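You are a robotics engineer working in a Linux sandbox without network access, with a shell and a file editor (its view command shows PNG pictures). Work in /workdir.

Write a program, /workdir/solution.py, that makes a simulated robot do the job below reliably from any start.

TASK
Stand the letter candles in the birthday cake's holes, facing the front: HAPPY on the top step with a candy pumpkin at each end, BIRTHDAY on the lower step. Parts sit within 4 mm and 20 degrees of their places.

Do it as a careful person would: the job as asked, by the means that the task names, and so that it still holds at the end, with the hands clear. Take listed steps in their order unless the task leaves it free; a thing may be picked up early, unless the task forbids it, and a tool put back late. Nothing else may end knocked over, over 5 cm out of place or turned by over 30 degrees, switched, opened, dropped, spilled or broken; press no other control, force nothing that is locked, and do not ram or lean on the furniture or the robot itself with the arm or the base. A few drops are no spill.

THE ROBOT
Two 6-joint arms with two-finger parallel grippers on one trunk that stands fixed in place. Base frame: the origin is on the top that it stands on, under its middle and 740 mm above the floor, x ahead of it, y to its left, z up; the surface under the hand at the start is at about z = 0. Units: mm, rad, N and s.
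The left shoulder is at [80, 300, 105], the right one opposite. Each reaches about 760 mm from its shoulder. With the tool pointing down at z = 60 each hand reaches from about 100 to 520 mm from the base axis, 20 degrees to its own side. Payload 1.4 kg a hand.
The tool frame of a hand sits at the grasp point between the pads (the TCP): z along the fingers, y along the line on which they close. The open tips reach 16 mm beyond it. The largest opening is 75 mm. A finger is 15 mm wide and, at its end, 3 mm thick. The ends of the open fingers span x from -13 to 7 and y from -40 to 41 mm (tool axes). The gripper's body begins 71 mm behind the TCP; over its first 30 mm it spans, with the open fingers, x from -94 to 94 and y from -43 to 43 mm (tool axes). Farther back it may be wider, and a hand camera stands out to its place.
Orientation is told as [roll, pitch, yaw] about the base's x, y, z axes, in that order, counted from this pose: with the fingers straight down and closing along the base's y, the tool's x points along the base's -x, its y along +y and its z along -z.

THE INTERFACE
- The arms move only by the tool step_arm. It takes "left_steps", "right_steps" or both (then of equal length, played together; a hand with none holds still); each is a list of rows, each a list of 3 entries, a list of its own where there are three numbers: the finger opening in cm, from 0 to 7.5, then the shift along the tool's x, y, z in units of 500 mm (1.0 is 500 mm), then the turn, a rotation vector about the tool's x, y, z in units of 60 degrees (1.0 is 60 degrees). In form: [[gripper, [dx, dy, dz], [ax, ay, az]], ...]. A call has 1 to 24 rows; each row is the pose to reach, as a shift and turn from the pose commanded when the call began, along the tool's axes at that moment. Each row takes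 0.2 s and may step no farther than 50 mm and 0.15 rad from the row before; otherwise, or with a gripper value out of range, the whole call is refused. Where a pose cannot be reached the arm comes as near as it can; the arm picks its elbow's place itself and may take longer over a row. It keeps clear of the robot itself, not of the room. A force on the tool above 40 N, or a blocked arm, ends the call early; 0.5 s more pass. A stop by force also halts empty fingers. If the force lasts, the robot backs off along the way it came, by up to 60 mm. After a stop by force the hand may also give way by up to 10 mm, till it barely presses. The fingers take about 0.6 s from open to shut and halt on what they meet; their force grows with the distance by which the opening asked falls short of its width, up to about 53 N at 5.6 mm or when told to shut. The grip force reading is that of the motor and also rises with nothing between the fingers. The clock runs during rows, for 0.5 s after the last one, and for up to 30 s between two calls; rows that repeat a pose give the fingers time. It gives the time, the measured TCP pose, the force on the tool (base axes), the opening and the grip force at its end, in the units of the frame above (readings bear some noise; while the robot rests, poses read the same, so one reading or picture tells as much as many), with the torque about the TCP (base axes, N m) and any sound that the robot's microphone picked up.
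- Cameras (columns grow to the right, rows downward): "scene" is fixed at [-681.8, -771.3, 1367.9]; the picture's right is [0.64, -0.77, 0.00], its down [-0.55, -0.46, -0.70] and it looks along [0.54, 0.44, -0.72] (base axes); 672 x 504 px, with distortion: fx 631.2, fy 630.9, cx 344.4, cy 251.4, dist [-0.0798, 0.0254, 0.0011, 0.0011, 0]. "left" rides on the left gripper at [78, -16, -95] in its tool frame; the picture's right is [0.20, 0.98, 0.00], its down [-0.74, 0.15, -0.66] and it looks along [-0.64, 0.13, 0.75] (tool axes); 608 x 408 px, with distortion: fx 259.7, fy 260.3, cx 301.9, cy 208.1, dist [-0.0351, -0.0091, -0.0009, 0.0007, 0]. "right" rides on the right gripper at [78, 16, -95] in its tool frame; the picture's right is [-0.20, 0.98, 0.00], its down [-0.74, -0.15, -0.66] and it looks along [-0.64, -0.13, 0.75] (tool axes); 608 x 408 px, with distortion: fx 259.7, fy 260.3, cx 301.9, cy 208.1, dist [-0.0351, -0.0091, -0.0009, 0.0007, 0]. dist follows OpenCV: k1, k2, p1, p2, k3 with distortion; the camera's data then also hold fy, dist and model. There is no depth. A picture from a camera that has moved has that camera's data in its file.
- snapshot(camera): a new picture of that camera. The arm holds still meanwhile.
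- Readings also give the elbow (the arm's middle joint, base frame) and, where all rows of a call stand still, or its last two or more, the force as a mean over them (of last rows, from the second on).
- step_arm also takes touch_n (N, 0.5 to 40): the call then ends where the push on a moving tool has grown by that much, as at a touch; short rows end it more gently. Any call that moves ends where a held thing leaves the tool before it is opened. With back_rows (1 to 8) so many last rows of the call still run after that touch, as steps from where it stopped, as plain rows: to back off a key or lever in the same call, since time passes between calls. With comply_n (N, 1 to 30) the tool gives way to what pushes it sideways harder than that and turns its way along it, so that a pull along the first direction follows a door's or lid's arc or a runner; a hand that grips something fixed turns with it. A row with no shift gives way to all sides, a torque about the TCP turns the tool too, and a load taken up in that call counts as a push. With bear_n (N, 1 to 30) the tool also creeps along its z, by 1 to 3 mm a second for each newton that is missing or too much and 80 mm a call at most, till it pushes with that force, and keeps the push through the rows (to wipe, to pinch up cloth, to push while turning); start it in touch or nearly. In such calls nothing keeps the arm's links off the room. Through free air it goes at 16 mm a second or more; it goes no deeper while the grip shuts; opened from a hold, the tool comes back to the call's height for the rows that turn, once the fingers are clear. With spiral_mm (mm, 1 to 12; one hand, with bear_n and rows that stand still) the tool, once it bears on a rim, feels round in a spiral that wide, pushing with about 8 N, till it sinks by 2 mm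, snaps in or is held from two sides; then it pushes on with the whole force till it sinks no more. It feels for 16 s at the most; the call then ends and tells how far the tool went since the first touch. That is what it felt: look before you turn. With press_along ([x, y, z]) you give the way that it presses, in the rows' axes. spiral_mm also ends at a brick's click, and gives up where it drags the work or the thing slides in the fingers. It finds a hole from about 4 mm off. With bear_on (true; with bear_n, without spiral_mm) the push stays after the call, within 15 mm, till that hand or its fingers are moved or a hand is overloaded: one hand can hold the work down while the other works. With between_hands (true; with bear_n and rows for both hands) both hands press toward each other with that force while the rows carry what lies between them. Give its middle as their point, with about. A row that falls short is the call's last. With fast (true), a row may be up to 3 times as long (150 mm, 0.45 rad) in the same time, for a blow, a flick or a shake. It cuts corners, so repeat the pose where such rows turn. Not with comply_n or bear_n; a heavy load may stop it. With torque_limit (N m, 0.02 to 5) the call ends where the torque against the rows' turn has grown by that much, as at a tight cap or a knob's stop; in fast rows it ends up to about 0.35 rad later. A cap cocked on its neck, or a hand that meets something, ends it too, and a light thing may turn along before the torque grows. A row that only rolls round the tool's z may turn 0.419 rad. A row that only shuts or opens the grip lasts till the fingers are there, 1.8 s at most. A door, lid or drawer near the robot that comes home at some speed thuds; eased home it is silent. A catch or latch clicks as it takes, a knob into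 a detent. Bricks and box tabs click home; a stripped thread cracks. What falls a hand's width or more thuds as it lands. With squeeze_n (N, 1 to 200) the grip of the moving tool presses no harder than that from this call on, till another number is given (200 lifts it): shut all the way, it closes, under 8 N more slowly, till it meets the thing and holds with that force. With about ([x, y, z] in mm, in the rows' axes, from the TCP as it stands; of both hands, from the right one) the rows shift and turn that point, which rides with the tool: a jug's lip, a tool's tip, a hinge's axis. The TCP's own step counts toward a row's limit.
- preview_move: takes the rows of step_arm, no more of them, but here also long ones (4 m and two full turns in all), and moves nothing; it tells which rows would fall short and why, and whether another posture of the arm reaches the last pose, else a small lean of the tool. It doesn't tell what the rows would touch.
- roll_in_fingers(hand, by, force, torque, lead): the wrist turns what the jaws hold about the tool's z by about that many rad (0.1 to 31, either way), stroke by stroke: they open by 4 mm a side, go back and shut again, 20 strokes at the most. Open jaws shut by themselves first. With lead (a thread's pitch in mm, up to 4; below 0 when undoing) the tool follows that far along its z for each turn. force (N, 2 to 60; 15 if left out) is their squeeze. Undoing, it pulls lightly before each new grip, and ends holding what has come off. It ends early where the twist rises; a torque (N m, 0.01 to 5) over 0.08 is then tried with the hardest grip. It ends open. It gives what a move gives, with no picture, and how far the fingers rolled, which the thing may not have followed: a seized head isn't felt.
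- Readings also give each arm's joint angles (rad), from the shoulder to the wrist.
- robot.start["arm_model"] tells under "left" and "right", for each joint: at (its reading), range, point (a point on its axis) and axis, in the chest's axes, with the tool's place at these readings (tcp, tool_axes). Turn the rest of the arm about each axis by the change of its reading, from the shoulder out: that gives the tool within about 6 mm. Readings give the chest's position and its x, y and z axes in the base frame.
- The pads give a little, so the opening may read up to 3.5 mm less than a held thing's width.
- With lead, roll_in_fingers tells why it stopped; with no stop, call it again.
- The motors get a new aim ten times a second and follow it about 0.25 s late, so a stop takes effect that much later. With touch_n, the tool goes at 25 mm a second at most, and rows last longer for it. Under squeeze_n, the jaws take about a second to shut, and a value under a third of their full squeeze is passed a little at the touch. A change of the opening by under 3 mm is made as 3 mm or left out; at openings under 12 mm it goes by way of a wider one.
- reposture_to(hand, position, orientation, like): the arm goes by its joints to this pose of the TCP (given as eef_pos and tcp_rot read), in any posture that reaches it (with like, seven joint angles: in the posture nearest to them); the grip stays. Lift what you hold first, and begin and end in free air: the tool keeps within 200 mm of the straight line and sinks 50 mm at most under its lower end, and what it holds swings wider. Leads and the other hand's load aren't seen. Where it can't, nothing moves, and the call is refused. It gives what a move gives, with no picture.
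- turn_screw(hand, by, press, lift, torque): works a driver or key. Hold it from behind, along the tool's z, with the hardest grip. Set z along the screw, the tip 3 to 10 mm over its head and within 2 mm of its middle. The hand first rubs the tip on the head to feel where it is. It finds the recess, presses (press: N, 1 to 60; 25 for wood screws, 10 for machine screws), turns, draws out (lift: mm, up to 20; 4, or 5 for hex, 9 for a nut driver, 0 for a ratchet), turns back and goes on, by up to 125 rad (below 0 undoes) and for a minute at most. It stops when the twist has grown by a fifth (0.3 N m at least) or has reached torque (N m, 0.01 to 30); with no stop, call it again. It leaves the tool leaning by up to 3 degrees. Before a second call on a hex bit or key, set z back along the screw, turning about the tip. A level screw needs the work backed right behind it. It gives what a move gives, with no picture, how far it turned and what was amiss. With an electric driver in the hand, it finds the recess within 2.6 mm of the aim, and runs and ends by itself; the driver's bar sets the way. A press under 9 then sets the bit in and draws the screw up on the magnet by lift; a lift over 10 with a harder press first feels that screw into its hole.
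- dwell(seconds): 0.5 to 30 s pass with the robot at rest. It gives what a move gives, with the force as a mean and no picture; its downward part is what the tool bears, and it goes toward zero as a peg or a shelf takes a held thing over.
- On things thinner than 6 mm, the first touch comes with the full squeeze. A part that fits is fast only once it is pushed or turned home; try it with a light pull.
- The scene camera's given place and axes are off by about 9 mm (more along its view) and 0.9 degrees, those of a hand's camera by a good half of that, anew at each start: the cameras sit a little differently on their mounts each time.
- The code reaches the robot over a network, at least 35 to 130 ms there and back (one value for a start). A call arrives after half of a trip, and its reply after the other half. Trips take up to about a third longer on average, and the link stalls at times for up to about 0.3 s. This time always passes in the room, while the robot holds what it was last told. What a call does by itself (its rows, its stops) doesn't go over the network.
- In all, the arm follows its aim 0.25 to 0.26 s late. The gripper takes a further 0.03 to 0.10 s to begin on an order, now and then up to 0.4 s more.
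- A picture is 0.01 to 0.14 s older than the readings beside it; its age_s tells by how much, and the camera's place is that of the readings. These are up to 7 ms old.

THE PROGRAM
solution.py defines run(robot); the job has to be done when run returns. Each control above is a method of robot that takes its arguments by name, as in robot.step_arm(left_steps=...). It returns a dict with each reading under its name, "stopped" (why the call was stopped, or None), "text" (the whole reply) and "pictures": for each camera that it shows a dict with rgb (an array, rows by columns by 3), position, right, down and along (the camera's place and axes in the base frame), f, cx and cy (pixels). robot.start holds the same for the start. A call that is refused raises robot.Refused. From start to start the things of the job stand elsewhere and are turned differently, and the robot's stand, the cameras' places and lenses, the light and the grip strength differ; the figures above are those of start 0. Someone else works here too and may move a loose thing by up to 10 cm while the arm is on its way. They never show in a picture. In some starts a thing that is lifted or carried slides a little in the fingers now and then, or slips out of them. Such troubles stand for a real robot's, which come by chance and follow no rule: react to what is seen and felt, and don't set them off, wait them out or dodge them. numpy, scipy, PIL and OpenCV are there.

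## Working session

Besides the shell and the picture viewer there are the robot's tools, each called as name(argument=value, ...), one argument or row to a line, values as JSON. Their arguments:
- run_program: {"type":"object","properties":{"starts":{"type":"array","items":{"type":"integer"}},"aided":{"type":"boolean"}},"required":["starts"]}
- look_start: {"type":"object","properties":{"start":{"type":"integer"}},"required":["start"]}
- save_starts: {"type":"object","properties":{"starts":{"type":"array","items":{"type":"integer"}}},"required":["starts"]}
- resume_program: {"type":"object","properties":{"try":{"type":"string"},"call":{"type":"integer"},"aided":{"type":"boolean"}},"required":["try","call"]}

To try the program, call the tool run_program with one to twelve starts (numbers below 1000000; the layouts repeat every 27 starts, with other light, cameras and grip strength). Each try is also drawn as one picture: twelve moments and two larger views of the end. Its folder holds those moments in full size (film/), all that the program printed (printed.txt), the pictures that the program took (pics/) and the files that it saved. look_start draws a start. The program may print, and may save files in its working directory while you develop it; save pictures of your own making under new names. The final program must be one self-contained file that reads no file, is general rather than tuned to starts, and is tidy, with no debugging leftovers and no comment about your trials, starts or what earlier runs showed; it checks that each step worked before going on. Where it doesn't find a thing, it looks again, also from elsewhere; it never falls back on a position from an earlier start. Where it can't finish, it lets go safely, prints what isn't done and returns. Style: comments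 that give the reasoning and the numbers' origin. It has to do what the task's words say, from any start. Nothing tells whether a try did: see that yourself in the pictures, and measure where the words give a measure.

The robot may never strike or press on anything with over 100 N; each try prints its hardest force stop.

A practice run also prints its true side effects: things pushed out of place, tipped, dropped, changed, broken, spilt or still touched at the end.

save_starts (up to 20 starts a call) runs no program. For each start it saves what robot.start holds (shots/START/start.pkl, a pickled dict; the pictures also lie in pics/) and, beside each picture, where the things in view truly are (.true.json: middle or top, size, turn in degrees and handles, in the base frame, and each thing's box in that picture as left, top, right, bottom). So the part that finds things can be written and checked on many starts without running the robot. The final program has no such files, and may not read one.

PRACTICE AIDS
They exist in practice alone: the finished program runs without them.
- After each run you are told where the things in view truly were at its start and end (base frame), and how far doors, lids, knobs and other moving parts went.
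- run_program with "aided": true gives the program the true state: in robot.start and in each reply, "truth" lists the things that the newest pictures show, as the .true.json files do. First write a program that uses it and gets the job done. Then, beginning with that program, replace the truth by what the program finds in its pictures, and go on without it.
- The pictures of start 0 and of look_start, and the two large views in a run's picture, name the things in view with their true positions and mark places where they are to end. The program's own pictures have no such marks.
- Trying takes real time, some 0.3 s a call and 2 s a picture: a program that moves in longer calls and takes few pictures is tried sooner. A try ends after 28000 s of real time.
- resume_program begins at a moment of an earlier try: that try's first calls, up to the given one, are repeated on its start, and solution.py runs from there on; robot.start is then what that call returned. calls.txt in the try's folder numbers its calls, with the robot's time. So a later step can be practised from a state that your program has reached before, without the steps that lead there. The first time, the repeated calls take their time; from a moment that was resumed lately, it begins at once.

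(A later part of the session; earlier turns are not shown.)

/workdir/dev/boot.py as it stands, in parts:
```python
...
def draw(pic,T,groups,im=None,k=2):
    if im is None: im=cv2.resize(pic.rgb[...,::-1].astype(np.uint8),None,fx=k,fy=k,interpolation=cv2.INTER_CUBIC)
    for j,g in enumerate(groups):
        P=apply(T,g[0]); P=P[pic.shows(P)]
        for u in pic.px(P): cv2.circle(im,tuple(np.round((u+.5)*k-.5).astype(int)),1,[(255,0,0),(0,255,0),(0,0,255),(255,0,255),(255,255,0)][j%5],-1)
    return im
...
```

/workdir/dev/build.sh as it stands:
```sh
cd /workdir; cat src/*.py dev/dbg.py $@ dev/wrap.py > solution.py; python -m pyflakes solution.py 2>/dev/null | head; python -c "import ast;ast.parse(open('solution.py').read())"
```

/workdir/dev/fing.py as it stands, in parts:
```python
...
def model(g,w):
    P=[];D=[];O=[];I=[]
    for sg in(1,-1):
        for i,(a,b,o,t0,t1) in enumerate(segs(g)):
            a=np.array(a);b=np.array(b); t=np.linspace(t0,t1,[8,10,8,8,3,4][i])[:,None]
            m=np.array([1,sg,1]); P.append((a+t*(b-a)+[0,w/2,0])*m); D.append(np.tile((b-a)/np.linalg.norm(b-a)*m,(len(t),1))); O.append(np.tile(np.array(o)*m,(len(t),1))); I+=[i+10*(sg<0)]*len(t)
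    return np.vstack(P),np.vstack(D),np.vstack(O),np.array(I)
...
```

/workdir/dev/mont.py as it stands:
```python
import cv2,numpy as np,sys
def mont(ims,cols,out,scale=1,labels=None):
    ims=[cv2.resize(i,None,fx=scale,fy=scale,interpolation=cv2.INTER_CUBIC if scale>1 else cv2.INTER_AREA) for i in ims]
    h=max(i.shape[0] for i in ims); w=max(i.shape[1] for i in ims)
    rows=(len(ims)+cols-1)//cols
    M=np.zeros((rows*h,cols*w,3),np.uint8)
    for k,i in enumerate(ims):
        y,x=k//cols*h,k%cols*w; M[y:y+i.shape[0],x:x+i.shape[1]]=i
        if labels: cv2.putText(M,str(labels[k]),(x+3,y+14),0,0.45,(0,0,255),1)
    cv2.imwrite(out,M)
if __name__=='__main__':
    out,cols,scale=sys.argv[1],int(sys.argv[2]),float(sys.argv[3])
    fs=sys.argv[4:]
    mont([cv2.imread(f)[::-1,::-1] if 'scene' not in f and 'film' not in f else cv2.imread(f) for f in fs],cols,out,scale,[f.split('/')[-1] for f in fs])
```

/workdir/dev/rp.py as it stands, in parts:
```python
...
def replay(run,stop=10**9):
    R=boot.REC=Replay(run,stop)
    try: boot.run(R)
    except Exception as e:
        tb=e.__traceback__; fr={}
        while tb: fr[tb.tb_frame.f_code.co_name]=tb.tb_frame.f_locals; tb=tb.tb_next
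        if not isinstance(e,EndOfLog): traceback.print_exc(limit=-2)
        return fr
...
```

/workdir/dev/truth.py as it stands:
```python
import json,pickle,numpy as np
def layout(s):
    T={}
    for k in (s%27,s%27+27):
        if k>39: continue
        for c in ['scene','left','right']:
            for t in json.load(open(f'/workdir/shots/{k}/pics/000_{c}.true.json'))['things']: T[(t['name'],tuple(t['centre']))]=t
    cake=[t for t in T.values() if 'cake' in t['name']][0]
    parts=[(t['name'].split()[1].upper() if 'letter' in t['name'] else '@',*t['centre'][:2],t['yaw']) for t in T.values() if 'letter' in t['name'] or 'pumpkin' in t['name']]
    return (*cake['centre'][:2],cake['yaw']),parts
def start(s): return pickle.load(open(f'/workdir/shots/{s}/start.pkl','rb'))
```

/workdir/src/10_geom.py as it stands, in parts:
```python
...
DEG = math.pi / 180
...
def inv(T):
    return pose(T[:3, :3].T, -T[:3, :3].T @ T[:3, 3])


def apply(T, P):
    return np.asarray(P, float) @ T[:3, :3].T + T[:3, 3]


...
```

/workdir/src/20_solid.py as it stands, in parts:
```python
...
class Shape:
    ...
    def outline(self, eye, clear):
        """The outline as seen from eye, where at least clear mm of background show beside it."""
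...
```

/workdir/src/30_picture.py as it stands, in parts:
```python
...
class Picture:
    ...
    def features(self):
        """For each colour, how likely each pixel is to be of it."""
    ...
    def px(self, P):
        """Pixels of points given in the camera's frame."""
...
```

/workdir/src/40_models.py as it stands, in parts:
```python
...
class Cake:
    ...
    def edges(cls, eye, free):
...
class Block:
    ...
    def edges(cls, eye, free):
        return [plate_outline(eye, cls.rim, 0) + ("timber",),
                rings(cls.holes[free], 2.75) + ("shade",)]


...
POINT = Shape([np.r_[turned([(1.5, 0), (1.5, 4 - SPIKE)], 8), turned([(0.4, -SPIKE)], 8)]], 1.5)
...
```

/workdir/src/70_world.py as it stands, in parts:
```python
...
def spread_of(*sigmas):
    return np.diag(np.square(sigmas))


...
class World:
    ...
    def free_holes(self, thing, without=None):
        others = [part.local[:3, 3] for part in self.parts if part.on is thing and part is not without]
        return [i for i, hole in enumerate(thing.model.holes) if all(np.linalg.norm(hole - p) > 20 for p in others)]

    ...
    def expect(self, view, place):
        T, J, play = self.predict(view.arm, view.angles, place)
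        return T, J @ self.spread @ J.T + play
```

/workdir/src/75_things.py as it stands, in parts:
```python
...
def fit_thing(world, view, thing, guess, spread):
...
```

```bash
cd /workdir && cat src/80_plan.py src/90_job.py; cat dev/dbg.py dev/wrap.py
```

```text
# --------------------------------------------------------------------------------------
# Planning: what is in the way, paths, and which grips take a part to its hole
# --------------------------------------------------------------------------------------

HOVER = SPIKE + 13  # the lift at which a spike, or the fingers' ends, are well clear
MARGIN = 18.0  # on long moves the tool cuts corners and trails its command by half of that
TILTS = np.array([0, 8, 14, 20, 26, 32, 38]) * DEG
# The robot's camera pole and the arms' pedestals
POSTS = Shape([turned([(52, 0), (52, 50)], 8), turned([(35, 0), (35, 500)], 8)]
              + [turned([(55, 0), (55, 140)], 8) + (60, y, 0) for y in (300, -300)], 25)


class Room:
    """Everything that the hands must not touch, but for one part."""

    def __init__(self, world, without=None, floor=0.0):
        self.floor = floor
        standing = [(thing.pose, thing.model.shape) for thing in world.things]
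        # The instruction card stands behind the things and leans back by 30 degrees.
        self.rear = max([apply(T, shape.points)[:, 0].max() for T, shape in standing], default=300)
        standing.append((np.eye(4), POSTS))
        self.large = [(inv(T), shape) for T, shape in standing]
        standing += [(part.pose, part.kind.bulk) for part in world.parts if part is not without and part.on]
        self.points = np.concatenate([apply(T, shape.points) for T, shape in standing])

    def clearance(self, T, shape):
        own = apply(T, shape.points)
        gaps = [own[:, 2].min() - self.floor, (self.rear - own[:, 0] + own[:, 2] * math.tan(30 * DEG)).min() + 20]
        gaps += [thing.distance(apply(back, own)).min() for back, thing in self.large]
        near = np.all((self.points > own.min(axis=0) - 40) & (self.points < own.max(axis=0) + 40), axis=1)
        if near.any():
            gaps.append(shape.distance(apply(inv(T), self.points[near])).min())
        return min(gaps)

    def clearance_of(self, arm, q):
        tool = arm.kin.tool(q)
        gap = self.clearance(tool, hand(round(arm.opening), arm.side))
        if arm.held:
            gap = min(gap, self.clearance(tool @ arm.held.local, CARRIED))
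        return gap


LIFTS = np.arange(0, 0.8, 0.04)


def lifted(q, turn):
    """Raising the shoulder alone lifts the hand, and never runs another joint into its end."""
    return q - (0, turn, 0, 0, 0, 0)


def above(room, arm, q):
    """The lowest posture over q that keeps MARGIN from everything, or else the freest."""
    return max((lifted(q, turn) for turn in LIFTS), key=lambda q: min(room.clearance_of(arm, q), MARGIN))


def path_to(world, arm, goal):
    """Up, across and down again. The way across lies over the height of the decorated cake
    everywhere, since things may be moved meanwhile."""
    room, start = Room(world, floor=Cake.height), arm.true_angles()
    up, down = above(room, arm, start), above(room, arm, goal)
    needed = min(MARGIN, room.clearance_of(arm, up), room.clearance_of(arm, down)) - MARGIN / 2
    arch = np.outer(np.sin(np.linspace(0, math.pi, 121)), (0, 1, 0, 0, 0, 0))
    for rise in (0, 0.1, 0.2, 0.35):
        for across in (np.linspace(up, down, 121), arm.kin.between(up, down, 121)):  # a swing, or straight
            across = across - rise * arch
            if all(room.clearance_of(arm, q) > needed for q in across[::6]):
                return np.r_[np.linspace(start, up, 40), across, np.linspace(down, goal, 40)]
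    raise Blocked(f"the {arm.name} arm finds no free way")


def grip(kind, turn, tilt):
    """The tool's pose in a standing part's frame: the fingers close on its two faces (turn 0 or
    pi), and lean along them with the camera going down. The pads' middle is 10 mm past the TCP."""
    return pose(rot([0, 0, turn]) @ DOWN @ rot([0, -tilt, 0]), kind.middle) @ pose(p=(0, 0, -10))


def open_for(kind):
    return round(kind.thickness + 15)


def grip_cost(room, arm, kind, tool):
    """How awkward it is to take or leave a part with this tool pose; infinite if it can't be done."""
    spare = min(arm.spare(T) for T in (tool, raised(tool, HOVER)))
    if spare < 0.02:
        return math.inf
    gap = min(room.clearance(tool, hand(round(opening), arm.side)) for opening in (kind.thickness, open_for(kind)))
    if gap < 2:
        return math.inf
    return 60 * max(0, 0.12 - spare) + 1.2 * max(0, 8 - gap)


def next_move(world, part, hole):
    """The best route of a part to a hole of the cake: its cost and its first move (arm, grip,
    thing, the part's pose on that thing). Where no single grip serves at both ends, the part is
    stood in a free hole on the way, at any yaw, and taken anew: twice at the most."""
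    room, kind, known = Room(world, part), part.kind, {}
    yaws = np.arange(-5, 7) * 30 * DEG

    def costs(T, grips):
        for arm, hold, _ in grips:
            tool = T @ hold
            key = arm, (tool.round(2) + 0).tobytes()
            if key not in known:
                known[key] = grip_cost(room, arm, kind, tool)
            yield known[key]

    def table(stops, grips):
        return np.array([list(costs(thing.pose @ seat, grips)) for thing, seat in stops])

    def best(stops, onward):
        total = table(stops, firsts) + [price for _, _, price in firsts] + np.reshape(onward, (-1, 1))
        stop, first = np.unravel_index(total.argmin(), total.shape)
        return total[stop, first], (*firsts[first][:2], *stops[stop])

    # At about 20 degrees the hand's camera sees the spike, and the fingers stand clear of neighbours.
    grips = [(arm, grip(kind, turn, tilt), 10 + 8 * abs(tilt - 20 * DEG))
             for arm in world.arms for turn in (yaws if kind is Pumpkin else (0, math.pi)) for tilt in TILTS]
    firsts = [(arm, inv(part.local), 10.0) for arm in world.arms if arm.held is part] \
        or [(arm, hold, price + cost) for (arm, hold, price), cost in zip(grips, costs(part.pose, grips))
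            if cost < math.inf]
    if not firsts:
        return math.inf, None
    # A pumpkin is round, so it may arrive at any yaw; facing the front is a little better.
    turns = yaws if kind is Pumpkin else np.zeros(1)
    goals = [(world.cake, world.cake.seat(hole, yaw)) for yaw in turns]
    direct = best(goals, np.abs(turns))
    if direct[0] < 21:  # two moves never cost less
        return direct
    stops = [(thing, thing.seat(index, yaw))
             for thing in world.things for index in world.free_holes(thing, part) for yaw in yaws
             # In another of its own holes it would seem to be set out of its order.
             if thing is not world.cake or index == hole or WANTED[index] != kind.name]
    extra = np.array([0 if thing is world.cake else 3 for thing, _ in stops])  # blocks have narrower holes
    at_stop, prices = table(stops, grips), np.array([price for _, _, price in grips])
    onward = extra + (at_stop + prices + table(goals, grips).min(axis=0)).min(axis=1)
    onward = np.minimum(onward, extra + (at_stop + prices + (at_stop + onward[:, None]).min(axis=0)).min(axis=1))
    return min(direct, best(stops, onward), key=lambda route: route[0])


@functools.cache
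def lookouts(arm):
    """A spread of postures to look from: bearing, radius and height of the TCP, lean and roll."""
    postures = []
    for bearing, radius, z, lean, roll in itertools.product(
            range(-90, 76, 15), range(130, 460, 65), (185, 240, 300), (5, 20, 35, 50), range(-120, 121, 30)):
        turret = rot([0, 0, arm.side * bearing * DEG])
        q = arm.kin.angles(pose(turret @ rot([0, -lean * DEG, 0]) @ rot([0, 0, roll * DEG]) @ DOWN,
                                np.r_[arm.kin.base, z] + radius * turret[:, 0]))
        if arm.kin.spare(q) > 0.12 and q[1] > -35 * DEG and abs(q[4]) < 45 * DEG:  # and not folded up
            postures.append(q)
    return np.array(postures), np.array([inv(arm.kin.tool(q) @ arm.given_mount) for q in postures])


def best_lookout(world, points, face, tried):
    """The arm and posture whose camera shows the points largest, looks most nearly along
    +-face, and is well away from the places that were tried."""
    room, options = Room(world, floor=Cake.height), []
    for arm in world.arms:
        postures, backs = lookouts(arm)
        P = np.einsum("nij,kj->nki", backs[:, :3, :3], points) + backs[:, None, :3, 3]
        x, y = P[..., 0] / P[..., 2], P[..., 1] / P[..., 2]
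        # Well inside the picture, and off the wedge that the shut fingers fill below its middle
        shown = (P[..., 2] > 0) & (np.abs(x) < 0.95) & (np.abs(y) < 0.62) & (y < 1.2 * np.abs(x) - 0.12)
        far = np.linalg.norm(P, axis=2)
        along = np.abs(np.einsum("nij,j,nki->nk", backs[:, :3, :3], face, P)) / far
        worth = np.mean(shown * (0.3 + along) / np.maximum(far, 220), axis=1)
        eyes = -np.einsum("nij,ni->nj", backs[:, :3, :3], backs[:, :3, 3])
        for eye in tried:
            worth *= np.clip(np.linalg.norm(eyes - eye, axis=1) / 150, 0, 1)
        options += [(worth[k], arm, postures[k], eyes[k]) for k in np.argsort(-worth)[:60]
                    if room.clearance_of(arm, postures[k]) > MARGIN]
    solids = [(thing.pose, thing.model.shape) for thing in world.things]
    _, arm, q, eye = max(options, key=lambda option: option[0] * np.mean(~hidden(option[3], points, solids)))
    tried.append(eye)
    return arm, q


# --------------------------------------------------------------------------------------
# The job
# --------------------------------------------------------------------------------------

class Changed(Exception):
    """Something is not as the plan took it to be."""


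# Postures as the TCP's bearing (degrees, outward), radius and height, the lean and the roll.
SWEEP = [(35, 230, 220, 19, -100), (-5, 210, 220, 19, -60), (-35, 230, 220, 19, -10), (-58, 280, 220, 19, 35)]


def posture(arm, bearing, radius, z, lean, roll):
    turret = rot([0, 0, arm.side * bearing * DEG])
    return arm.kin.angles(pose(turret @ rot([0, -lean * DEG, 0]) @ rot([0, 0, arm.side * roll * DEG]) @ DOWN,
                               np.r_[arm.kin.base, z] + radius * turret[:, 0]))


def park(world, arm):
    q = posture(arm, *SWEEP[0])
    if np.abs(arm.true_angles() - q).max() > 0.2:
        arm.follow(path_to(world, arm, q))


def go(world, arm, q):
    for other in world.arms:
        if other is not arm:
            park(world, other)
    arm.follow(path_to(world, arm, q))


def look(world, arm, at=None):
    view = arm.look()
    for thing in sorted(world.things, key=lambda thing: thing is not at):
        track(world, view, thing, insist=thing is at)
    DBG("look", view)
    return view


def look_from_best(world, points, face, tried, at=None):
    arm, q = best_lookout(world, points, face, tried)
    arm.opening = 0
    go(world, arm, q)
    return look(world, arm, at)


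def look_over(world, thing, tried):
    """A view of the faces of all that stands on a thing."""
    return look_from_best(world, apply(thing.pose, thing.model.holes + 20 * UP), thing.pose[:3, 1], tried, thing)


def survey(world, robot):
    views = [View(arm, robot.start["pictures"][arm.name]) for arm in world.arms]
    for view in views:
        find_fingers(world, view)
        discover(world, view)
    for arm in world.arms:
        arm.anchor()
        arm.opening = 0
        park(world, arm)
    for arm in world.arms:
        for stand in SWEEP:
            go(world, arm, posture(arm, *stand))
            views.append(look(world, arm))
            discover(world, views[-1])
    for block in world.blocks:
        views.append(look_over(world, block, []))
        inspect(world, views, block)
    DBG("survey", world)


def seen_pose(view, thing):
    """A thing's pose for the next short move: as this view shows it, with the arm's error in it."""
    if thing not in view.found:
        raise Changed(f"the {thing.model.name} is not in sight")
    return view.camera @ view.found[thing].T


def overlook(world, arm, thing, tool):
    """Goes over a tool pose, above all that may stand on the thing, and looks."""
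    room, hover = Room(world, floor=thing.model.height), raised(tool, HOVER)
    # Drawn back toward the camera's side as far as it must rise, the hand keeps the thing in sight.
    rise = thing.model.height + MARGIN - hover[2, 3] + (55 if arm.held else 15)
    back = hover[:3, 0] * (1, 1, 0) * min(rise, 90) / np.linalg.norm(hover[:2, 0])
    for share in (1, 0.6, 0.3, 0):
        T = pose(p=share * back) @ hover
        if arm.spare(T) > 0.05 and room.clearance_of(arm, above(room, arm, arm.kin.angles(T))) > MARGIN:
            break
    go(world, arm, above(room, arm, arm.kin.angles(T)))
    return look(world, arm, thing)


def apart(A, B):
    """How far two poses differ, with a degree counted as a millimetre."""
    return np.linalg.norm(six(inv(A) @ B) / np.repeat([1, DEG], 3))


def take(world, part, arm, hold):
    kind, planned = part.kind, part.pose
    arm.opening = open_for(kind)
    view = overlook(world, arm, part.on, planned @ hold)
    base = seen_pose(view, part.on)
    if not confirm(world, view, part):
        raise Changed(f"the {kind.name} is not where it was")
    tool = base @ part.local @ hold
    if apart(part.pose, planned) > 15 or grip_cost(Room(world, part), arm, kind, part.pose @ hold) == math.inf:
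        raise Changed(f"the {kind.name} stands otherwise than planned")
    pads = apply(inv(hold), kind.middle)
    arm.steer(raised(tool, HOVER), pads, 2.0)
    for height in (22, 11, 4):
        arm.steer(raised(tool, height), pads, 2.0)
    miss = arm.steer(tool, pads, 0.8)
    before = inv(arm.tool()) @ base @ part.local
    arm.fingers(0)
    DBG("closed", arm, miss, before)
    if abs(arm.width - kind.thickness) > 3:
        raise Changed(f"the fingers did not close on the {kind.name}")
    part.on, part.local, arm.held = None, squared(before, hold), part
    for height in (5, 12, 22, HOVER):
        arm.steer(raised(tool, height), pads, 2.0, tries=2)


def squared(local, hold):
    """The pads centre a part between them and turn it flat to them: its pose in the tool then."""
    across = local[:3, :3] @ hold[:3, 1]
    return pose(rot(np.cross(across, (0, 1, 0))) @ local[:3, :3], local[:3, 3] * (1, 0, 1))


def put(world, part, arm, thing, seat):
    planned = thing.pose
    view = overlook(world, arm, thing, planned @ seat @ inv(part.local))
    if not check_hold(world, view):
        raise Changed("lost")
    tool = seen_pose(view, thing) @ seat @ inv(part.local)
    if apart(thing.pose, planned) > 15:
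        raise Changed(f"the {thing.model.name} has been moved")
    tip = apply(part.local, TIP)
    arm.steer(raised(tool, HOVER), tip, 2.0)
    depth = SPIKE - thing.model.seat
    arm.steer(raised(tool, depth + 8), tip, 1.5)
    arm.send([arm.aim])
    view = look(world, arm, thing)
    if not check_hold(world, view):
        raise Changed("lost")
    old, tool, tip = tool, seen_pose(view, thing) @ seat @ inv(part.local), apply(part.local, TIP)
    DBG("hover", view, part, apply(tool, tip) - apply(old, tip))
    for height, tolerance in ((depth + 4, 1.0), (depth + 1, 1.0), (depth - 3, 2), (9, 2), (5, 2), (2, 2)):
        miss = arm.steer(raised(tool, height), tip, tolerance, tries=4 if height > depth else 1)
        DBG("down", height, miss, arm.force)
    arm.fingers(open_for(part.kind))
    part.on, part.local, arm.held = thing, seat, None
    for height in (12, 26, HOVER + 8):
        arm.steer(raised(tool, height), tip, 3.0, tries=1)
    arm.send([arm.aim])
    view = look(world, arm, thing)
    if not confirm(world, view, part):
        raise Changed(f"the {part.kind.name} does not stand in its hole")


def in_place(world, part, hole):
    return (part.on is world.cake and part.kind.name == WANTED[hole] and part.hole == hole
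            and (part.kind is Pumpkin or abs(yaw_of(part.local)) < 12 * DEG))


def fill(world, hole):
    for _ in range(6):
        if any(in_place(world, part, hole) for part in world.parts):
            return True
        held = [arm.held for arm in world.arms if arm.held]
        spare = held or [part for part in world.parts if part.kind.name == WANTED[hole]
                         and not any(in_place(world, part, other) for other in ORDER)]
        if not spare:
            return False
        (cost, move), part = min(((next_move(world, part, hole), part) for part in spare), key=lambda o: o[0][0])
        DBG("move", hole, part, cost, move)
        if cost == math.inf:
            return False
        arm, hold, thing, seat = move
        try:
            if not held:
                take(world, part, arm, hold)
            put(world, part, arm, thing, seat)
        except Changed as change:
            print(change)
            if "moved" not in str(change) and "otherwise" not in str(change):
                raise
    return False


def run(robot):
    world = World([Arm(robot, name) for name in ("left", "right")])
    survey(world, robot)
    for hole in ORDER:
        if not fill(world, hole):
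            print("not done", hole)
    for arm in world.arms:
        park(world, arm)


# ---- development output
np.set_printoptions(precision=1,suppress=True,linewidth=200)
_NOTES=[]
def _n(): return len(REC.log)-1 if 'REC' in globals() else 0
def DBG(what,*a):
    if what=='look':
        v,=a; v.call=_n(); print(f'[{_n()}] look',v.arm.name,' '.join(f"{t.model.name}:{f.met}/{f.seen}@{t.place[0]:.0f},{t.place[1]:.0f},{t.place[2]/DEG:.0f}" for t,f in v.found.items()))
        _NOTES.append(dict(what='look',call=_n(),arm=v.arm.name,mount=v.arm.mount,camera=v.camera,opening=v.opening,found={t.model.name:f.T for t,f in v.found.items()},held=v.arm.held and (v.arm.held.kind.name,v.arm.held.local)))
    elif what=='confirm':
        v,p,f=a; print(f'    confirm {p.kind.name} {f.met}/{f.seen}',f.moved[:3],f.moved[3:]/DEG)
        _NOTES.append(dict(what='confirm',call=v.call,kind=p.kind.name,T=f.T,mount=v.arm.mount,opening=v.opening))
    elif what=='hold':
        v,p,f,g=a; d=lambda f: f'{f.met}/{f.seen} tip {apply(inv(inv(v.arm.mount)@p.local)@f.T,TIP)-TIP} rot {f.moved[3:]/DEG}'
        print(f'    hold {p.kind.name} firm',d(f),'slid',d(g))
        _NOTES.append(dict(what='hold',call=v.call,kind=p.kind.name,T=f.T,T2=g.T,local=p.local,mount=v.arm.mount,opening=v.opening))
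    elif what=='survey':
        w,=a; print('parts',' '.join(f'{p.kind.name}{p.hole}/{yaw_of(p.local)/DEG:.0f}' for p in w.parts),'places',len(w.places))
        for m in w.arms: print(m.name,m.errors[:6]/DEG,m.errors[6:9],m.errors[9:]/DEG)
    elif what=='move':
        hole,p,cost,mv=a
        print(f'[{_n()}] MOVE hole {hole} {p.kind.name} cost {cost:.1f}',*((mv[0].name,'tilt %.0f'%(math.acos(min(1,-mv[1][2,2]))/DEG),mv[2].model.name,mv[3][:3,3],round(yaw_of(mv[3])/DEG)) if mv else ()))
    elif what=='closed':
        m,miss,before=a; print(f'[{_n()}]  closed width {m.width} miss',miss,'y %.1f'%before[1,3])
    elif what=='hover': print('    hover shift',a[2])
    elif what=='down': print(f'    [{_n()}] h{a[0]:.0f}',a[1],'F',a[2])
    else: print(f'[{_n()}]',what,*a)


# ---- development wrapper
import pickle as _pickle, traceback as _tb, time as _time
class _Rec:
    def __init__(s,r): s._r=r; s.start=r.start; s.log=[('start',{},s._strip(r.start))]
    def _strip(s,r):
        r=dict(r); r['pictures']={k:{a:b for a,b in v.items() if a!='rgb'} for k,v in (r.get('pictures') or {}).items()}; return r
    def __getattr__(s,n):
        f=getattr(s._r,n)
        def g(**k):
            try: r=f(**k)
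            except Exception as e:
                s.log.append((n,k,'refused '+str(e))); raise
            s.log.append((n,k,s._strip(r))); return r
        return g if n!='Refused' else f
_run=run
def run(robot):
    global REC
    REC=_Rec(robot); t=_time.time()
    try: _run(REC)
    except Exception: print(_tb.format_exc())
    finally:
        _pickle.dump(REC.log,open('log.pkl','wb')); _pickle.dump(_NOTES,open('notes.pkl','wb')); print('calls',len(REC.log),'real',round(_time.time()-t),'cpu',round(_time.process_time())); print(' '*2600)
```

```bash
cd /workdir && cat dev/boot.py dev/rp.py dev/sub.py dev/pics.py; ls runs; sh dev/build.sh
```

```text
import glob,json,pickle,sys,os,time
def DBG(*a): pass
for f in sorted(x[:-3] for x in os.listdir('/workdir/src') if x.endswith('.py')): exec(open(f'/workdir/src/{f}.py').read())
from mont import mont
from truth import layout
np.set_printoptions(precision=2,suppress=True,linewidth=200)
def loadrun(run):
    """list of (name,kwargs,reply) with pictures filled in"""
    d=f'/workdir/runs/{run}'; L=pickle.load(open(d+'/log.pkl','rb'))
    F={c:sorted(glob.glob(f'{d}/pics/*_{c}.png'),key=lambda f:int(os.path.basename(f).split('_')[0])) for c in('left','right','scene')}
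    for i,(n,k,r) in enumerate(L):
        if isinstance(r,dict):
            for c,p in r['pictures'].items(): p['file']=F[c].pop(0); p['rgb']=cv2.imread(p['file'])[...,::-1]
    return L
class R0:
    def __init__(s,st): s.start=st
def surveys():
    out={}
    for d in sorted(glob.glob('/workdir/runs/009_*')):
        L=loadrun(os.path.basename(d)); s=int(d.split('start')[1]); pics=[]
        for n,k,r in L:
            if n=='snapshot': pics.append((k['camera'],r['pictures'][k['camera']],last[k['camera']+'_width']))
            else: last=r
        out[s]=(L[0][2],pics)
    import logs
    for run,s in(('005_start3',3),('006_start15',15)):
        S=logs.snaps(run,['block','cake']); out[s]=(pickle.load(open(f'/workdir/shots/{s}/start.pkl','rb')),[(x['h'],x['pic'],x['r'][x['h']+'_width']) for x in S if x['h']!='scene'])
    return out
def blocks_of(parts):
    out=[]
    for sg in(1,-1):
        P=np.array([p[1:3] for p in parts if p[2]*sg>0 and p[0]!='@']); best=None
        H=np.array([(u,v) for u in(-84,-28,28,84) for v in(-40,40)])
        for yaw in np.arange(-140,-40,0.25):
            Q=H@rot([0,0,yaw*DEG])[:2,:2].T
            for h in Q:
                c=P[0]-h
                d=P[:,None]-(Q+c)[None]; j=np.linalg.norm(d,axis=2).argmin(1); e=d[np.arange(len(P)),j]; c=c+e.mean(0); e=((e-e.mean(0))**2).sum()
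                if best is None or e<best[0]: best=(e,c,yaw)
        out.append(upright(*best[1],best[2]*DEG))
    return out
def draw(pic,T,groups,im=None,k=2):
    if im is None: im=cv2.resize(pic.rgb[...,::-1].astype(np.uint8),None,fx=k,fy=k,interpolation=cv2.INTER_CUBIC)
    for j,g in enumerate(groups):
        P=apply(T,g[0]); P=P[pic.shows(P)]
        for u in pic.px(P): cv2.circle(im,tuple(np.round((u+.5)*k-.5).astype(int)),1,[(255,0,0),(0,255,0),(0,0,255),(255,0,255),(255,255,0)][j%5],-1)
    return im
class EndOfLog(Exception): pass
class Replay:
    """plays a try's replies back, whatever is asked"""
    class Refused(Exception): pass
    def __init__(s,run,stop=10**9): s.L=loadrun(run); s.start=s.L[0][2]; s.log=[0]; s.stop=stop
    def __getattr__(s,n):
        def f(**k):
            i=len(s.log)
            if i>=min(len(s.L),s.stop): raise EndOfLog()
            if s.L[i][0]!=n:
                if n!='snapshot' and s.L[i][0]=='snapshot': return next(r for m,_,r in s.L[i::-1] if m!='snapshot')
                while n=='snapshot' and s.L[i][0]!=n:
                    s.log.append(0); i+=1
                    if i>=len(s.L): raise EndOfLog()
            s.log.append(0); return s.L[i][2]
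        return f
def truth_of(r):
    t=r.get('truth'); return (t['things'] if isinstance(t,dict) else t) or []
from boot import *
import boot,traceback
exec(open('/workdir/dev/dbg.py').read(),boot.__dict__)
def replay(run,stop=10**9):
    R=boot.REC=Replay(run,stop)
    try: boot.run(R)
    except Exception as e:
        tb=e.__traceback__; fr={}
        while tb: fr[tb.tb_frame.f_code.co_name]=tb.tb_frame.f_locals; tb=tb.tb_next
        if not isinstance(e,EndOfLog): traceback.print_exc(limit=-2)
        return fr
if __name__=='__main__': replay(sys.argv[1],*map(int,sys.argv[2:]))
def sub(p,*pairs):
    p=p if p.startswith('/') else '/workdir/src/'+p; s=open(p).read()
    for a,b in pairs:
        assert a in s,(p,a)
        s=s.replace(a,b)
    open(p,'w').write(s)
def between(p,a,b,new):
    p=p if p.startswith('/') else '/workdir/src/'+p; s=open(p).read(); i=s.index(a); j=s.index(b,i) if b else len(s)
    open(p,'w').write(s[:i]+new+s[j:])
from boot import *
# usage: pics.py scale cols run:call,call ...
ims=[];lab=[]
for a in sys.argv[3:]:
    run,calls=a.split(':'); L=loadrun(run)
    for c in calls.split(','):
        for p in L[int(c)][2]['pictures'].values(): ims.append(np.ascontiguousarray(p['rgb'][::-1,::-1,::-1])); lab.append(f'{run}:{c}')
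mont(ims,int(sys.argv[2]),'/workdir/view/a.png',float(sys.argv[1]),lab)
003_start4
004_start0
005_start3
006_start15
007_start3
008_start0
009_start55
009_start56
009_start58
009_start61
009_start63
009_start65
010_start0
010_start19
011_start0
012_start0
```

run_program(
  starts=[0,19],
  aided=true,
)

```text
start 0: the program ran to its end; ended at 121 s after 66 calls; force stops 0; side effects: none; picture: runs/013_start0/film.png
truly, at the start (base frame, mm): birthday cake middle [266.0, -16.0, 52.0], turned -91.0 degrees; candy pumpkin middle [357.0, 258.0, 31.0], turned -82.0 degrees; letter h candle middle [287.0, -302.0, 37.0], turned -109.0 degrees; letter a candle middle [275.0, 369.0, 37.0], turned -86.0 degrees; letter p candle middle [357.0, -370.0, 37.0], turned -104.0 degrees; letter p candle middle [278.0, 201.0, 37.0], turned -79.0 degrees; letter y candle middle [375.0, -260.0, 37.0], turned -93.0 degrees; candy pumpkin middle [268.0, -412.0, 31.0], turned -109.0 degrees; letter b candle middle [277.0, 257.0, 37.0], turned -86.0 degrees; letter i candle middle [347.0, -426.0, 37.0], turned -104.0 degrees; letter r candle middle [356.0, 314.0, 37.0], turned -79.0 degrees; letter h candle middle [366.0, -315.0, 37.0], turned -109.0 degrees; letter d candle middle [276.0, 313.0, 37.0], turned -86.0 degrees; letter a candle middle [358.0, 202.0, 37.0], turned -93.0 degrees; letter y candle middle [355.0, 370.0, 37.0], turned -79.0 degrees; candle block middle [316.0, 286.0, 14.0], turned -89.0 degrees
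truly, at the end (base frame, mm): birthday cake middle [266.0, -16.0, 52.0], turned -91.0 degrees; candy pumpkin middle [357.0, 258.0, 31.0], turned -82.0 degrees; letter h candle middle [287.0, -302.0, 37.0], turned -109.0 degrees; letter a candle middle [275.0, 369.0, 37.0], turned -86.0 degrees; letter p candle middle [357.0, -370.0, 37.0], turned -104.0 degrees; letter p candle middle [278.0, 201.0, 37.0], turned -79.0 degrees; letter y candle middle [375.0, -260.0, 37.0], turned -93.0 degrees; candy pumpkin middle [268.0, -412.0, 31.0], turned -109.0 degrees; letter b candle middle [277.0, 257.0, 37.0], turned -86.0 degrees; letter i candle middle [347.0, -426.0, 37.0], turned -104.0 degrees; letter r candle middle [356.0, 314.0, 37.0], turned -79.0 degrees; letter t candle middle [297.0, -246.0, 37.0], turned -93.0 degrees; letter h candle middle [310.0, 51.0, 117.0], turned -92.0 degrees; letter d candle middle [276.0, 313.0, 37.0], turned -86.0 degrees; letter a candle middle [358.0, 202.0, 37.0], turned -93.0 degrees; letter y candle middle [355.0, 370.0, 37.0], turned -79.0 degrees

start 19: the program ran to its end; ended at 93 s after 43 calls; force stops 0; side effects: candle h is still touched; picture: runs/013_start19/film.png
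truly, at the start (base frame, mm): birthday cake middle [319.0, -20.0, 52.0], turned -85.0 degrees; candy pumpkin middle [436.0, 292.0, 31.0], turned -70.0 degrees; letter h candle middle [358.0, -322.0, 37.0], turned -133.0 degrees; letter a candle middle [333.0, 383.0, 37.0], turned -74.0 degrees; letter p candle middle [393.0, -413.0, 37.0], turned -128.0 degrees; letter p candle middle [370.0, 219.0, 37.0], turned -67.0 degrees; letter y candle middle [456.0, -320.0, 37.0], turned -117.0 degrees; candy pumpkin middle [295.0, -414.0, 31.0], turned -133.0 degrees; letter b candle middle [358.0, 274.0, 37.0], turned -74.0 degrees; letter i candle middle [362.0, -459.0, 37.0], turned -128.0 degrees; letter r candle middle [423.0, 346.0, 37.0], turned -67.0 degrees; letter t candle middle [390.0, -275.0, 37.0], turned -117.0 degrees; letter h candle middle [424.0, -367.0, 37.0], turned -133.0 degrees; letter d candle middle [345.0, 328.0, 37.0], turned -74.0 degrees; letter a candle middle [448.0, 237.0, 37.0], turned -81.0 degrees; letter y candle middle [411.0, 401.0, 37.0], turned -67.0 degrees
truly, at the end (base frame, mm): birthday cake middle [319.0, -20.0, 52.0], turned -85.0 degrees; candy pumpkin middle [436.0, 292.0, 31.0], turned -70.0 degrees; letter h candle middle [349.0, -11.0, 216.0], turned -84.0 degrees; letter a candle middle [333.0, 383.0, 37.0], turned -74.0 degrees; letter p candle middle [393.0, -413.0, 37.0], turned -128.0 degrees; letter p candle middle [370.0, 219.0, 37.0], turned -67.0 degrees; letter y candle middle [456.0, -320.0, 37.0], turned -117.0 degrees; candy pumpkin middle [295.0, -414.0, 31.0], turned -133.0 degrees; letter b candle middle [358.0, 274.0, 37.0], turned -74.0 degrees; letter i candle middle [362.0, -459.0, 37.0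], turned -128.0 degrees; letter r candle middle [423.0, 346.0, 37.0], turned -67.0 degrees; letter t candle middle [390.0, -275.0, 37.0], turned -117.0 degrees; letter h candle middle [424.0, -367.0, 37.0], turned -133.0 degrees; letter d candle middle [345.0, 328.0, 37.0], turned -74.0 degrees; letter a candle middle [448.0, 237.0, 37.0], turned -81.0 degrees; letter y candle middle [411.0, 401.0, 37.0], turned -67.0 degrees
```

```bash
cd /workdir && for r in 013_start0 013_start19; do cut -c1-200 runs/$r/printed.txt | sed 's/ *$//'; done
```

```text
[6] look left
[8] look left cake:183/206@283,-7,-90
[10] look left cake:165/211@283,-7,-90
[12] look left cake:159/162@282,-6,-90
[15] look right cake:147/149@264,-18,-93 block:68/78@312,-331,79
[17] look right cake:202/205@262,-18,-93 block:49/50@310,-335,79
[19] look right cake:178/179@261,-20,-93
[21] look right cake:154/155@260,-22,-93
[24] look left block:76/81@307,-339,79 cake:98/100@259,-20,-93
[26] look left block:66/66@321,280,89
parts I0/178 P1/175 H2/169 Y3/-175 pumpkin4/60 H6/169 T7/-174 A0/174 pumpkin1/75 R2/-156 Y3/-161 P4/-174 B5/-170 D6/-171 A7/-174 places 5
left [-3.5 -0.5 -0.8 -1.3  3.8 -1.3] [-2.3 -3.7  4.7] [-0.8  0.4  0.   0.7  0.6  0.7]
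right [-1.4 -0.7  0.4  3.5  0.4 -0.3] [ 3.  -1.7 -0.1] [-0.3 -0.4 -0.1  0.7  0.5 -0. ]
[26] MOVE hole 1 H cost 10.0 right tilt 20 cake [-68.  42. 108.] 0
[29] look right block:46/53@306,-340,79 cake:135/172@259,-20,-93
    confirm H 82/85 [-0.7  0.7 -0.6] [0.3 0.7 0.6]
[37]  closed width 8.7 miss [-0.4  0.1  0.4] y 0.4
[44] look right cake:57/57@260,-23,-93 block:35/50@322,279,89
    hold H firm 48/59 tip [0.4 0.3 0.5] rot [ 0.1 -0.9  0. ] slid 50/57 tip [2.1 0.1 1.6] rot [ 0.1 -1.9 -0.1]
[50] look right cake:41/42@259,-23,-93
    hold H firm 48/58 tip [-0.  0. -0.] rot [ 0.  -0.1 -0.1] slid 46/59 tip [ 0.9 -0.1  0.5] rot [-0.  -0.9 -0.1]
    hover shift [ 0.5 -0.9 -0.7]
    [52] h22 [0.1 1.  0.4] F [4.6 7.5 3.7]
    [53] h19 [-0.1  0.1  0.1] F [5.3 7.4 3.4]
    [54] h15 [ 0.6 -0.2  0.3] F [6.9 6.2 3.3]
    [55] h9 [-0.1 -1.2  0.3] F [5.4 5.8 2.1]
    [56] h5 [-0.1 -1.   0.4] F [5.4 7.3 3. ]
    [57] h2 [-0.7 -0.4 -0.2] F [3.7 6.3 2.2]
[63] look right cake:31/31@260,-24,-93 block:54/56@322,278,89
    confirm H 74/84 [-0.3  0.1 -1.4] [ 0.3  0.2 -0.9]
[63] MOVE hole 2 A cost 10.0 left tilt 20 cake [-34.  42. 108.] 0
[66] look left cake:72/91@259,-23,-93
the block is not in sight
Traceback (most recent call last):
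  File "solution.py", line 1584, in run
    try: _run(REC)
         ~~~~^^^^^
  File "solution.py", line 1532, in run
    if not fill(world, hole):
           ~~~~^^^^^^^^^^^^^
  File "solution.py", line 1519, in fill
    take(world, part, arm, hold)
    ~~~~^^^^^^^^^^^^^^^^^^^^^^^^
  File "solution.py", line 1440, in take
    base = seen_pose(view, part.on)
  File "solution.py", line 1413, in seen_pose
    raise Changed(f"the {thing.model.name} is not in sight")
<run_path>.Changed: the block is not in sight

calls 67 real 171 cpu 32

[6] look left
[8] look left block:56/56@390,303,102
[10] look left cake:210/227@318,-21,-85 block:53/53@390,308,103
[12] look left cake:187/211@319,-22,-85 block:52/55@391,308,103
[15] look right cake:72/75@324,-17,-84 block:76/84@386,-366,57
[17] look right cake:146/184@324,-17,-84
[19] look right cake:177/205@324,-17,-84
[21] look right cake:168/203@324,-17,-84 block:54/56@391,315,104
[23] look right block:77/77@384,-364,57
[26] look left block:89/89@392,314,103
parts I0/172 P1/176 H2/174 Y3/-169 pumpkin4/60 H6/172 T7/-170 A0/178 pumpkin1/90 R2/-163 Y3/-168 P4/-172 B5/-176 D6/-173 A7/-171 places 3
left [ 1.1 -0.8 -0.   0.6 -1.3  2.7] [ 5.4  0.2 -5. ] [-0.7  0.5 -0.1  0.7 -0.  -0.4]
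right [-0.7 -1.  -0.5 -1.3  3.3  1.7] [-4.3  0.4  4.6] [-0.6  0.2 -0.1  0.8  0.4  0.2]
[26] MOVE hole 1 H cost 11.7 right tilt 32 cake [-68.  42. 108.] 0
[29] look right block:41/41@383,-364,57
    confirm H 83/104 [-1.9  0.5 -0.5] [ 0.9 -0.9 -2.4]
[37]  closed width 8.5 miss [-0.5  0.1  0.4] y 0.4
[43] look right cake:40/40@324,-18,-84 block:47/51@393,314,103
    hold H firm 25/61 tip [-0.3 -0.1  0.3] rot [ 0.   0.  -0.1] slid 23/60 tip [ 1.  -0.  -0.6] rot [-0.1 -3.5 -0.1]
lost
Traceback (most recent call last):
  File "solution.py", line 1584, in run
    try: _run(REC)
         ~~~~^^^^^
  File "solution.py", line 1532, in run
    if not fill(world, hole):
           ~~~~^^^^^^^^^^^^^
  File "solution.py", line 1520, in fill
    put(world, part, arm, thing, seat)
    ~~~^^^^^^^^^^^^^^^^^^^^^^^^^^^^^^^
  File "solution.py", line 1471, in put
    raise Changed("lost")
<run_path>.Changed: lost

calls 44 real 127 cpu 31
```

```bash
cd /workdir/dev && OMP_NUM_THREADS=1 python pics.py 1.2 2 013_start0:66,44 013_start19:43,29
```

```text
(no output)
```

View /workdir/view/a.png

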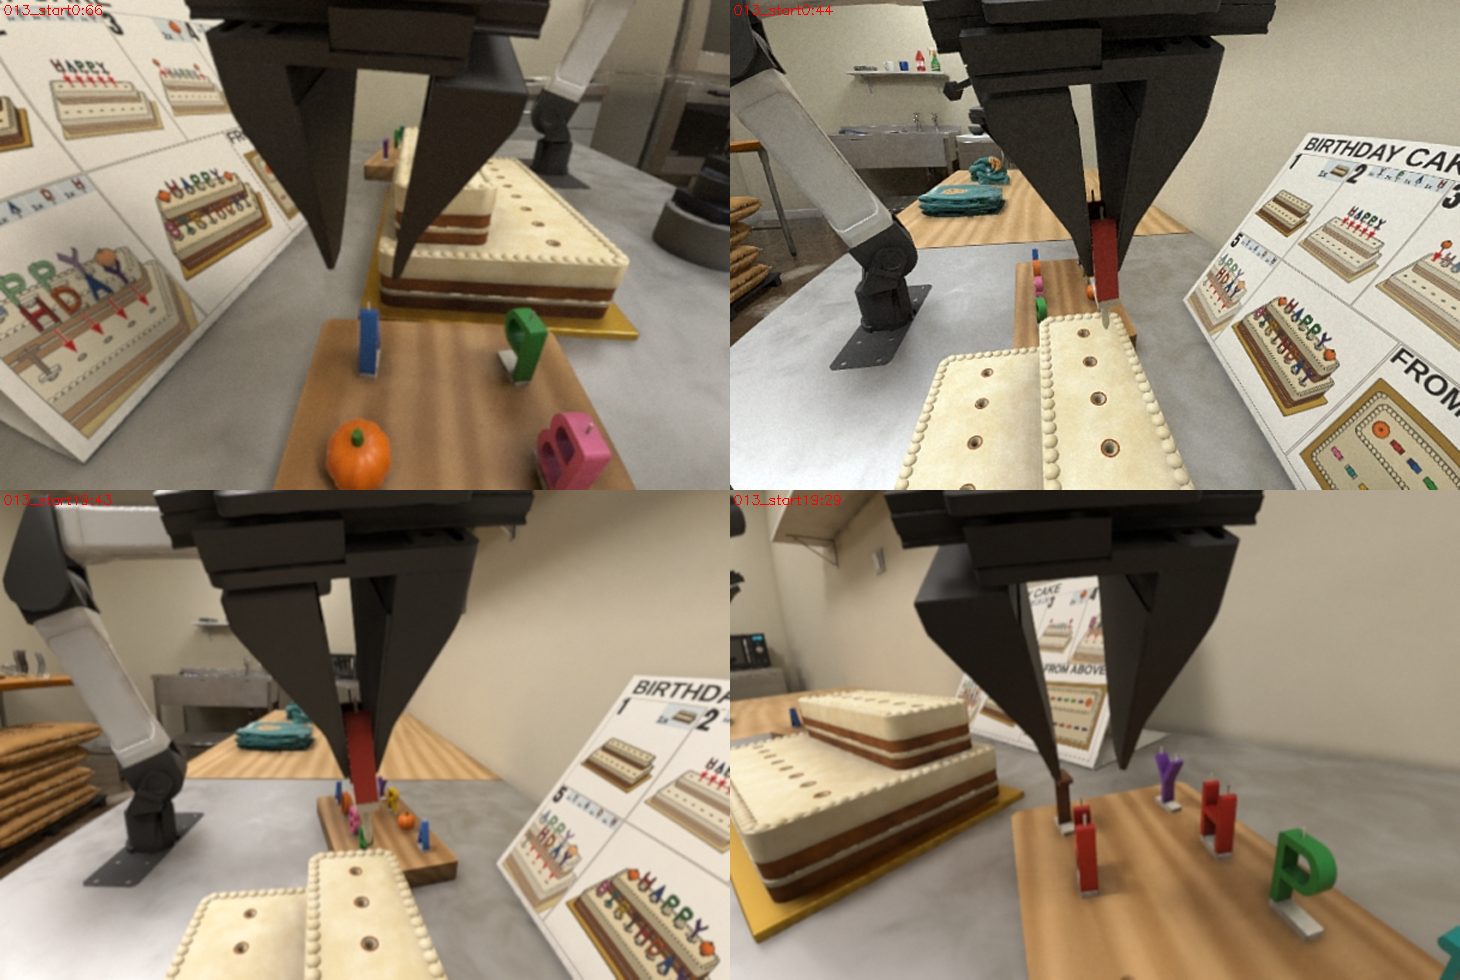

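```bash
cd /workdir/dev && cat > t7.py <<'EOF'
from rp import *
import boot
fr=replay('013_start0')
w=fr['take']['world']; v=fr['take']['view']; part=fr['take']['part']; th=part.on
T,sp=w.expect(v,th.place); loose=sp+spread_of(2,2,.5,.003,.003,.02)
f=fit_thing(w,v,th,T,loose); print(f.met,f.seen,f.moved[:3],f.moved[3:]/DEG,np.sqrt(np.diag(sp)), f.left)
g=th.model.edges(inv(T)[:3,3],w.free_holes(th))
a=draw(v,T,g); b=draw(v,f.T,g)
fe=cv2.resize((v.features['timber']*255).astype(np.uint8),None,fx=2,fy=2)
pickle.dump((a,b,fe),open('/tmp/a.pkl','wb'))
fr=replay('013_start19')
w=fr['put']['world']; v=fr['put']['view']; part=fr['put']['part']
tool=inv(v.arm.mount); T=tool@part.local
eye=inv(T)[:3,3]
g=[s.outline(eye,2.5*np.linalg.norm(eye)/v.focal[0]) for s,c in part.kind.pieces+[(POINT,0)]]
c=draw(v,T,g,k=6); u=(v.px(apply(T,[0,0,10]))*6).astype(int); c=c[u[1]-400:u[1]+416,u[0]-600:u[0]+616]
mont([a[::-1,::-1].copy(),b[::-1,::-1].copy(),cv2.cvtColor(fe[::-1,::-1].copy(),cv2.COLOR_GRAY2BGR),c[::-1,::-1].copy()],2,'/workdir/view/a.png',0.65,['guess','fit','timber','hold'])
EOF
OMP_NUM_THREADS=1 python t7.py 2>&1 | grep -v '^\[\|^   ' | tail -20
```

```text
Traceback (most recent call last):
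  File "<string>", line 104, in take
  File "<string>", line 77, in seen_pose
boot.Changed: the block is not in sight
Traceback (most recent call last):
  File "<string>", line 184, in fill
  File "<string>", line 135, in put
boot.Changed: lost
parts I0/178 P1/175 H2/169 Y3/-175 pumpkin4/60 H6/169 T7/-174 A0/174 pumpkin1/75 R2/-156 Y3/-161 P4/-174 B5/-170 D6/-171 A7/-174 places 5
left [-3.5 -0.5 -0.8 -1.3  3.8 -1.3] [-2.3 -3.7  4.7] [-0.8  0.4  0.   0.7  0.6  0.7]
right [-1.4 -0.7  0.4  3.5  0.4 -0.3] [ 3.  -1.7 -0.1] [-0.3 -0.4 -0.1  0.7  0.5 -0. ]
the block is not in sight
28 36 [-2.5  1.  -1.3] [ 0.3 -0.   0.5] [1.3 1.6 1.  0.  0.  0. ] [-0.7 -0.5 -0.5 -0.2 -0.2 -0.  -0.   0.3  0.4  0.4  0.8  0.8  1.4  1.5  0.5  2.4 -0.  -0.2 -0.2 -0.2 -0.2 -0.2  0.   0.  -0.1 -0.4 -0.3 -0.4 -0.5 -0.1  0.2  0.1  0.3  0.1  0.  -0. ]
parts I0/172 P1/176 H2/174 Y3/-169 pumpkin4/60 H6/172 T7/-170 A0/178 pumpkin1/90 R2/-163 Y3/-168 P4/-172 B5/-176 D6/-173 A7/-171 places 3
left [ 1.1 -0.8 -0.   0.6 -1.3  2.7] [ 5.4  0.2 -5. ] [-0.7  0.5 -0.1  0.7 -0.  -0.4]
right [-0.7 -1.  -0.5 -1.3  3.3  1.7] [-4.3  0.4  4.6] [-0.6  0.2 -0.1  0.8  0.4  0.2]
lost
```

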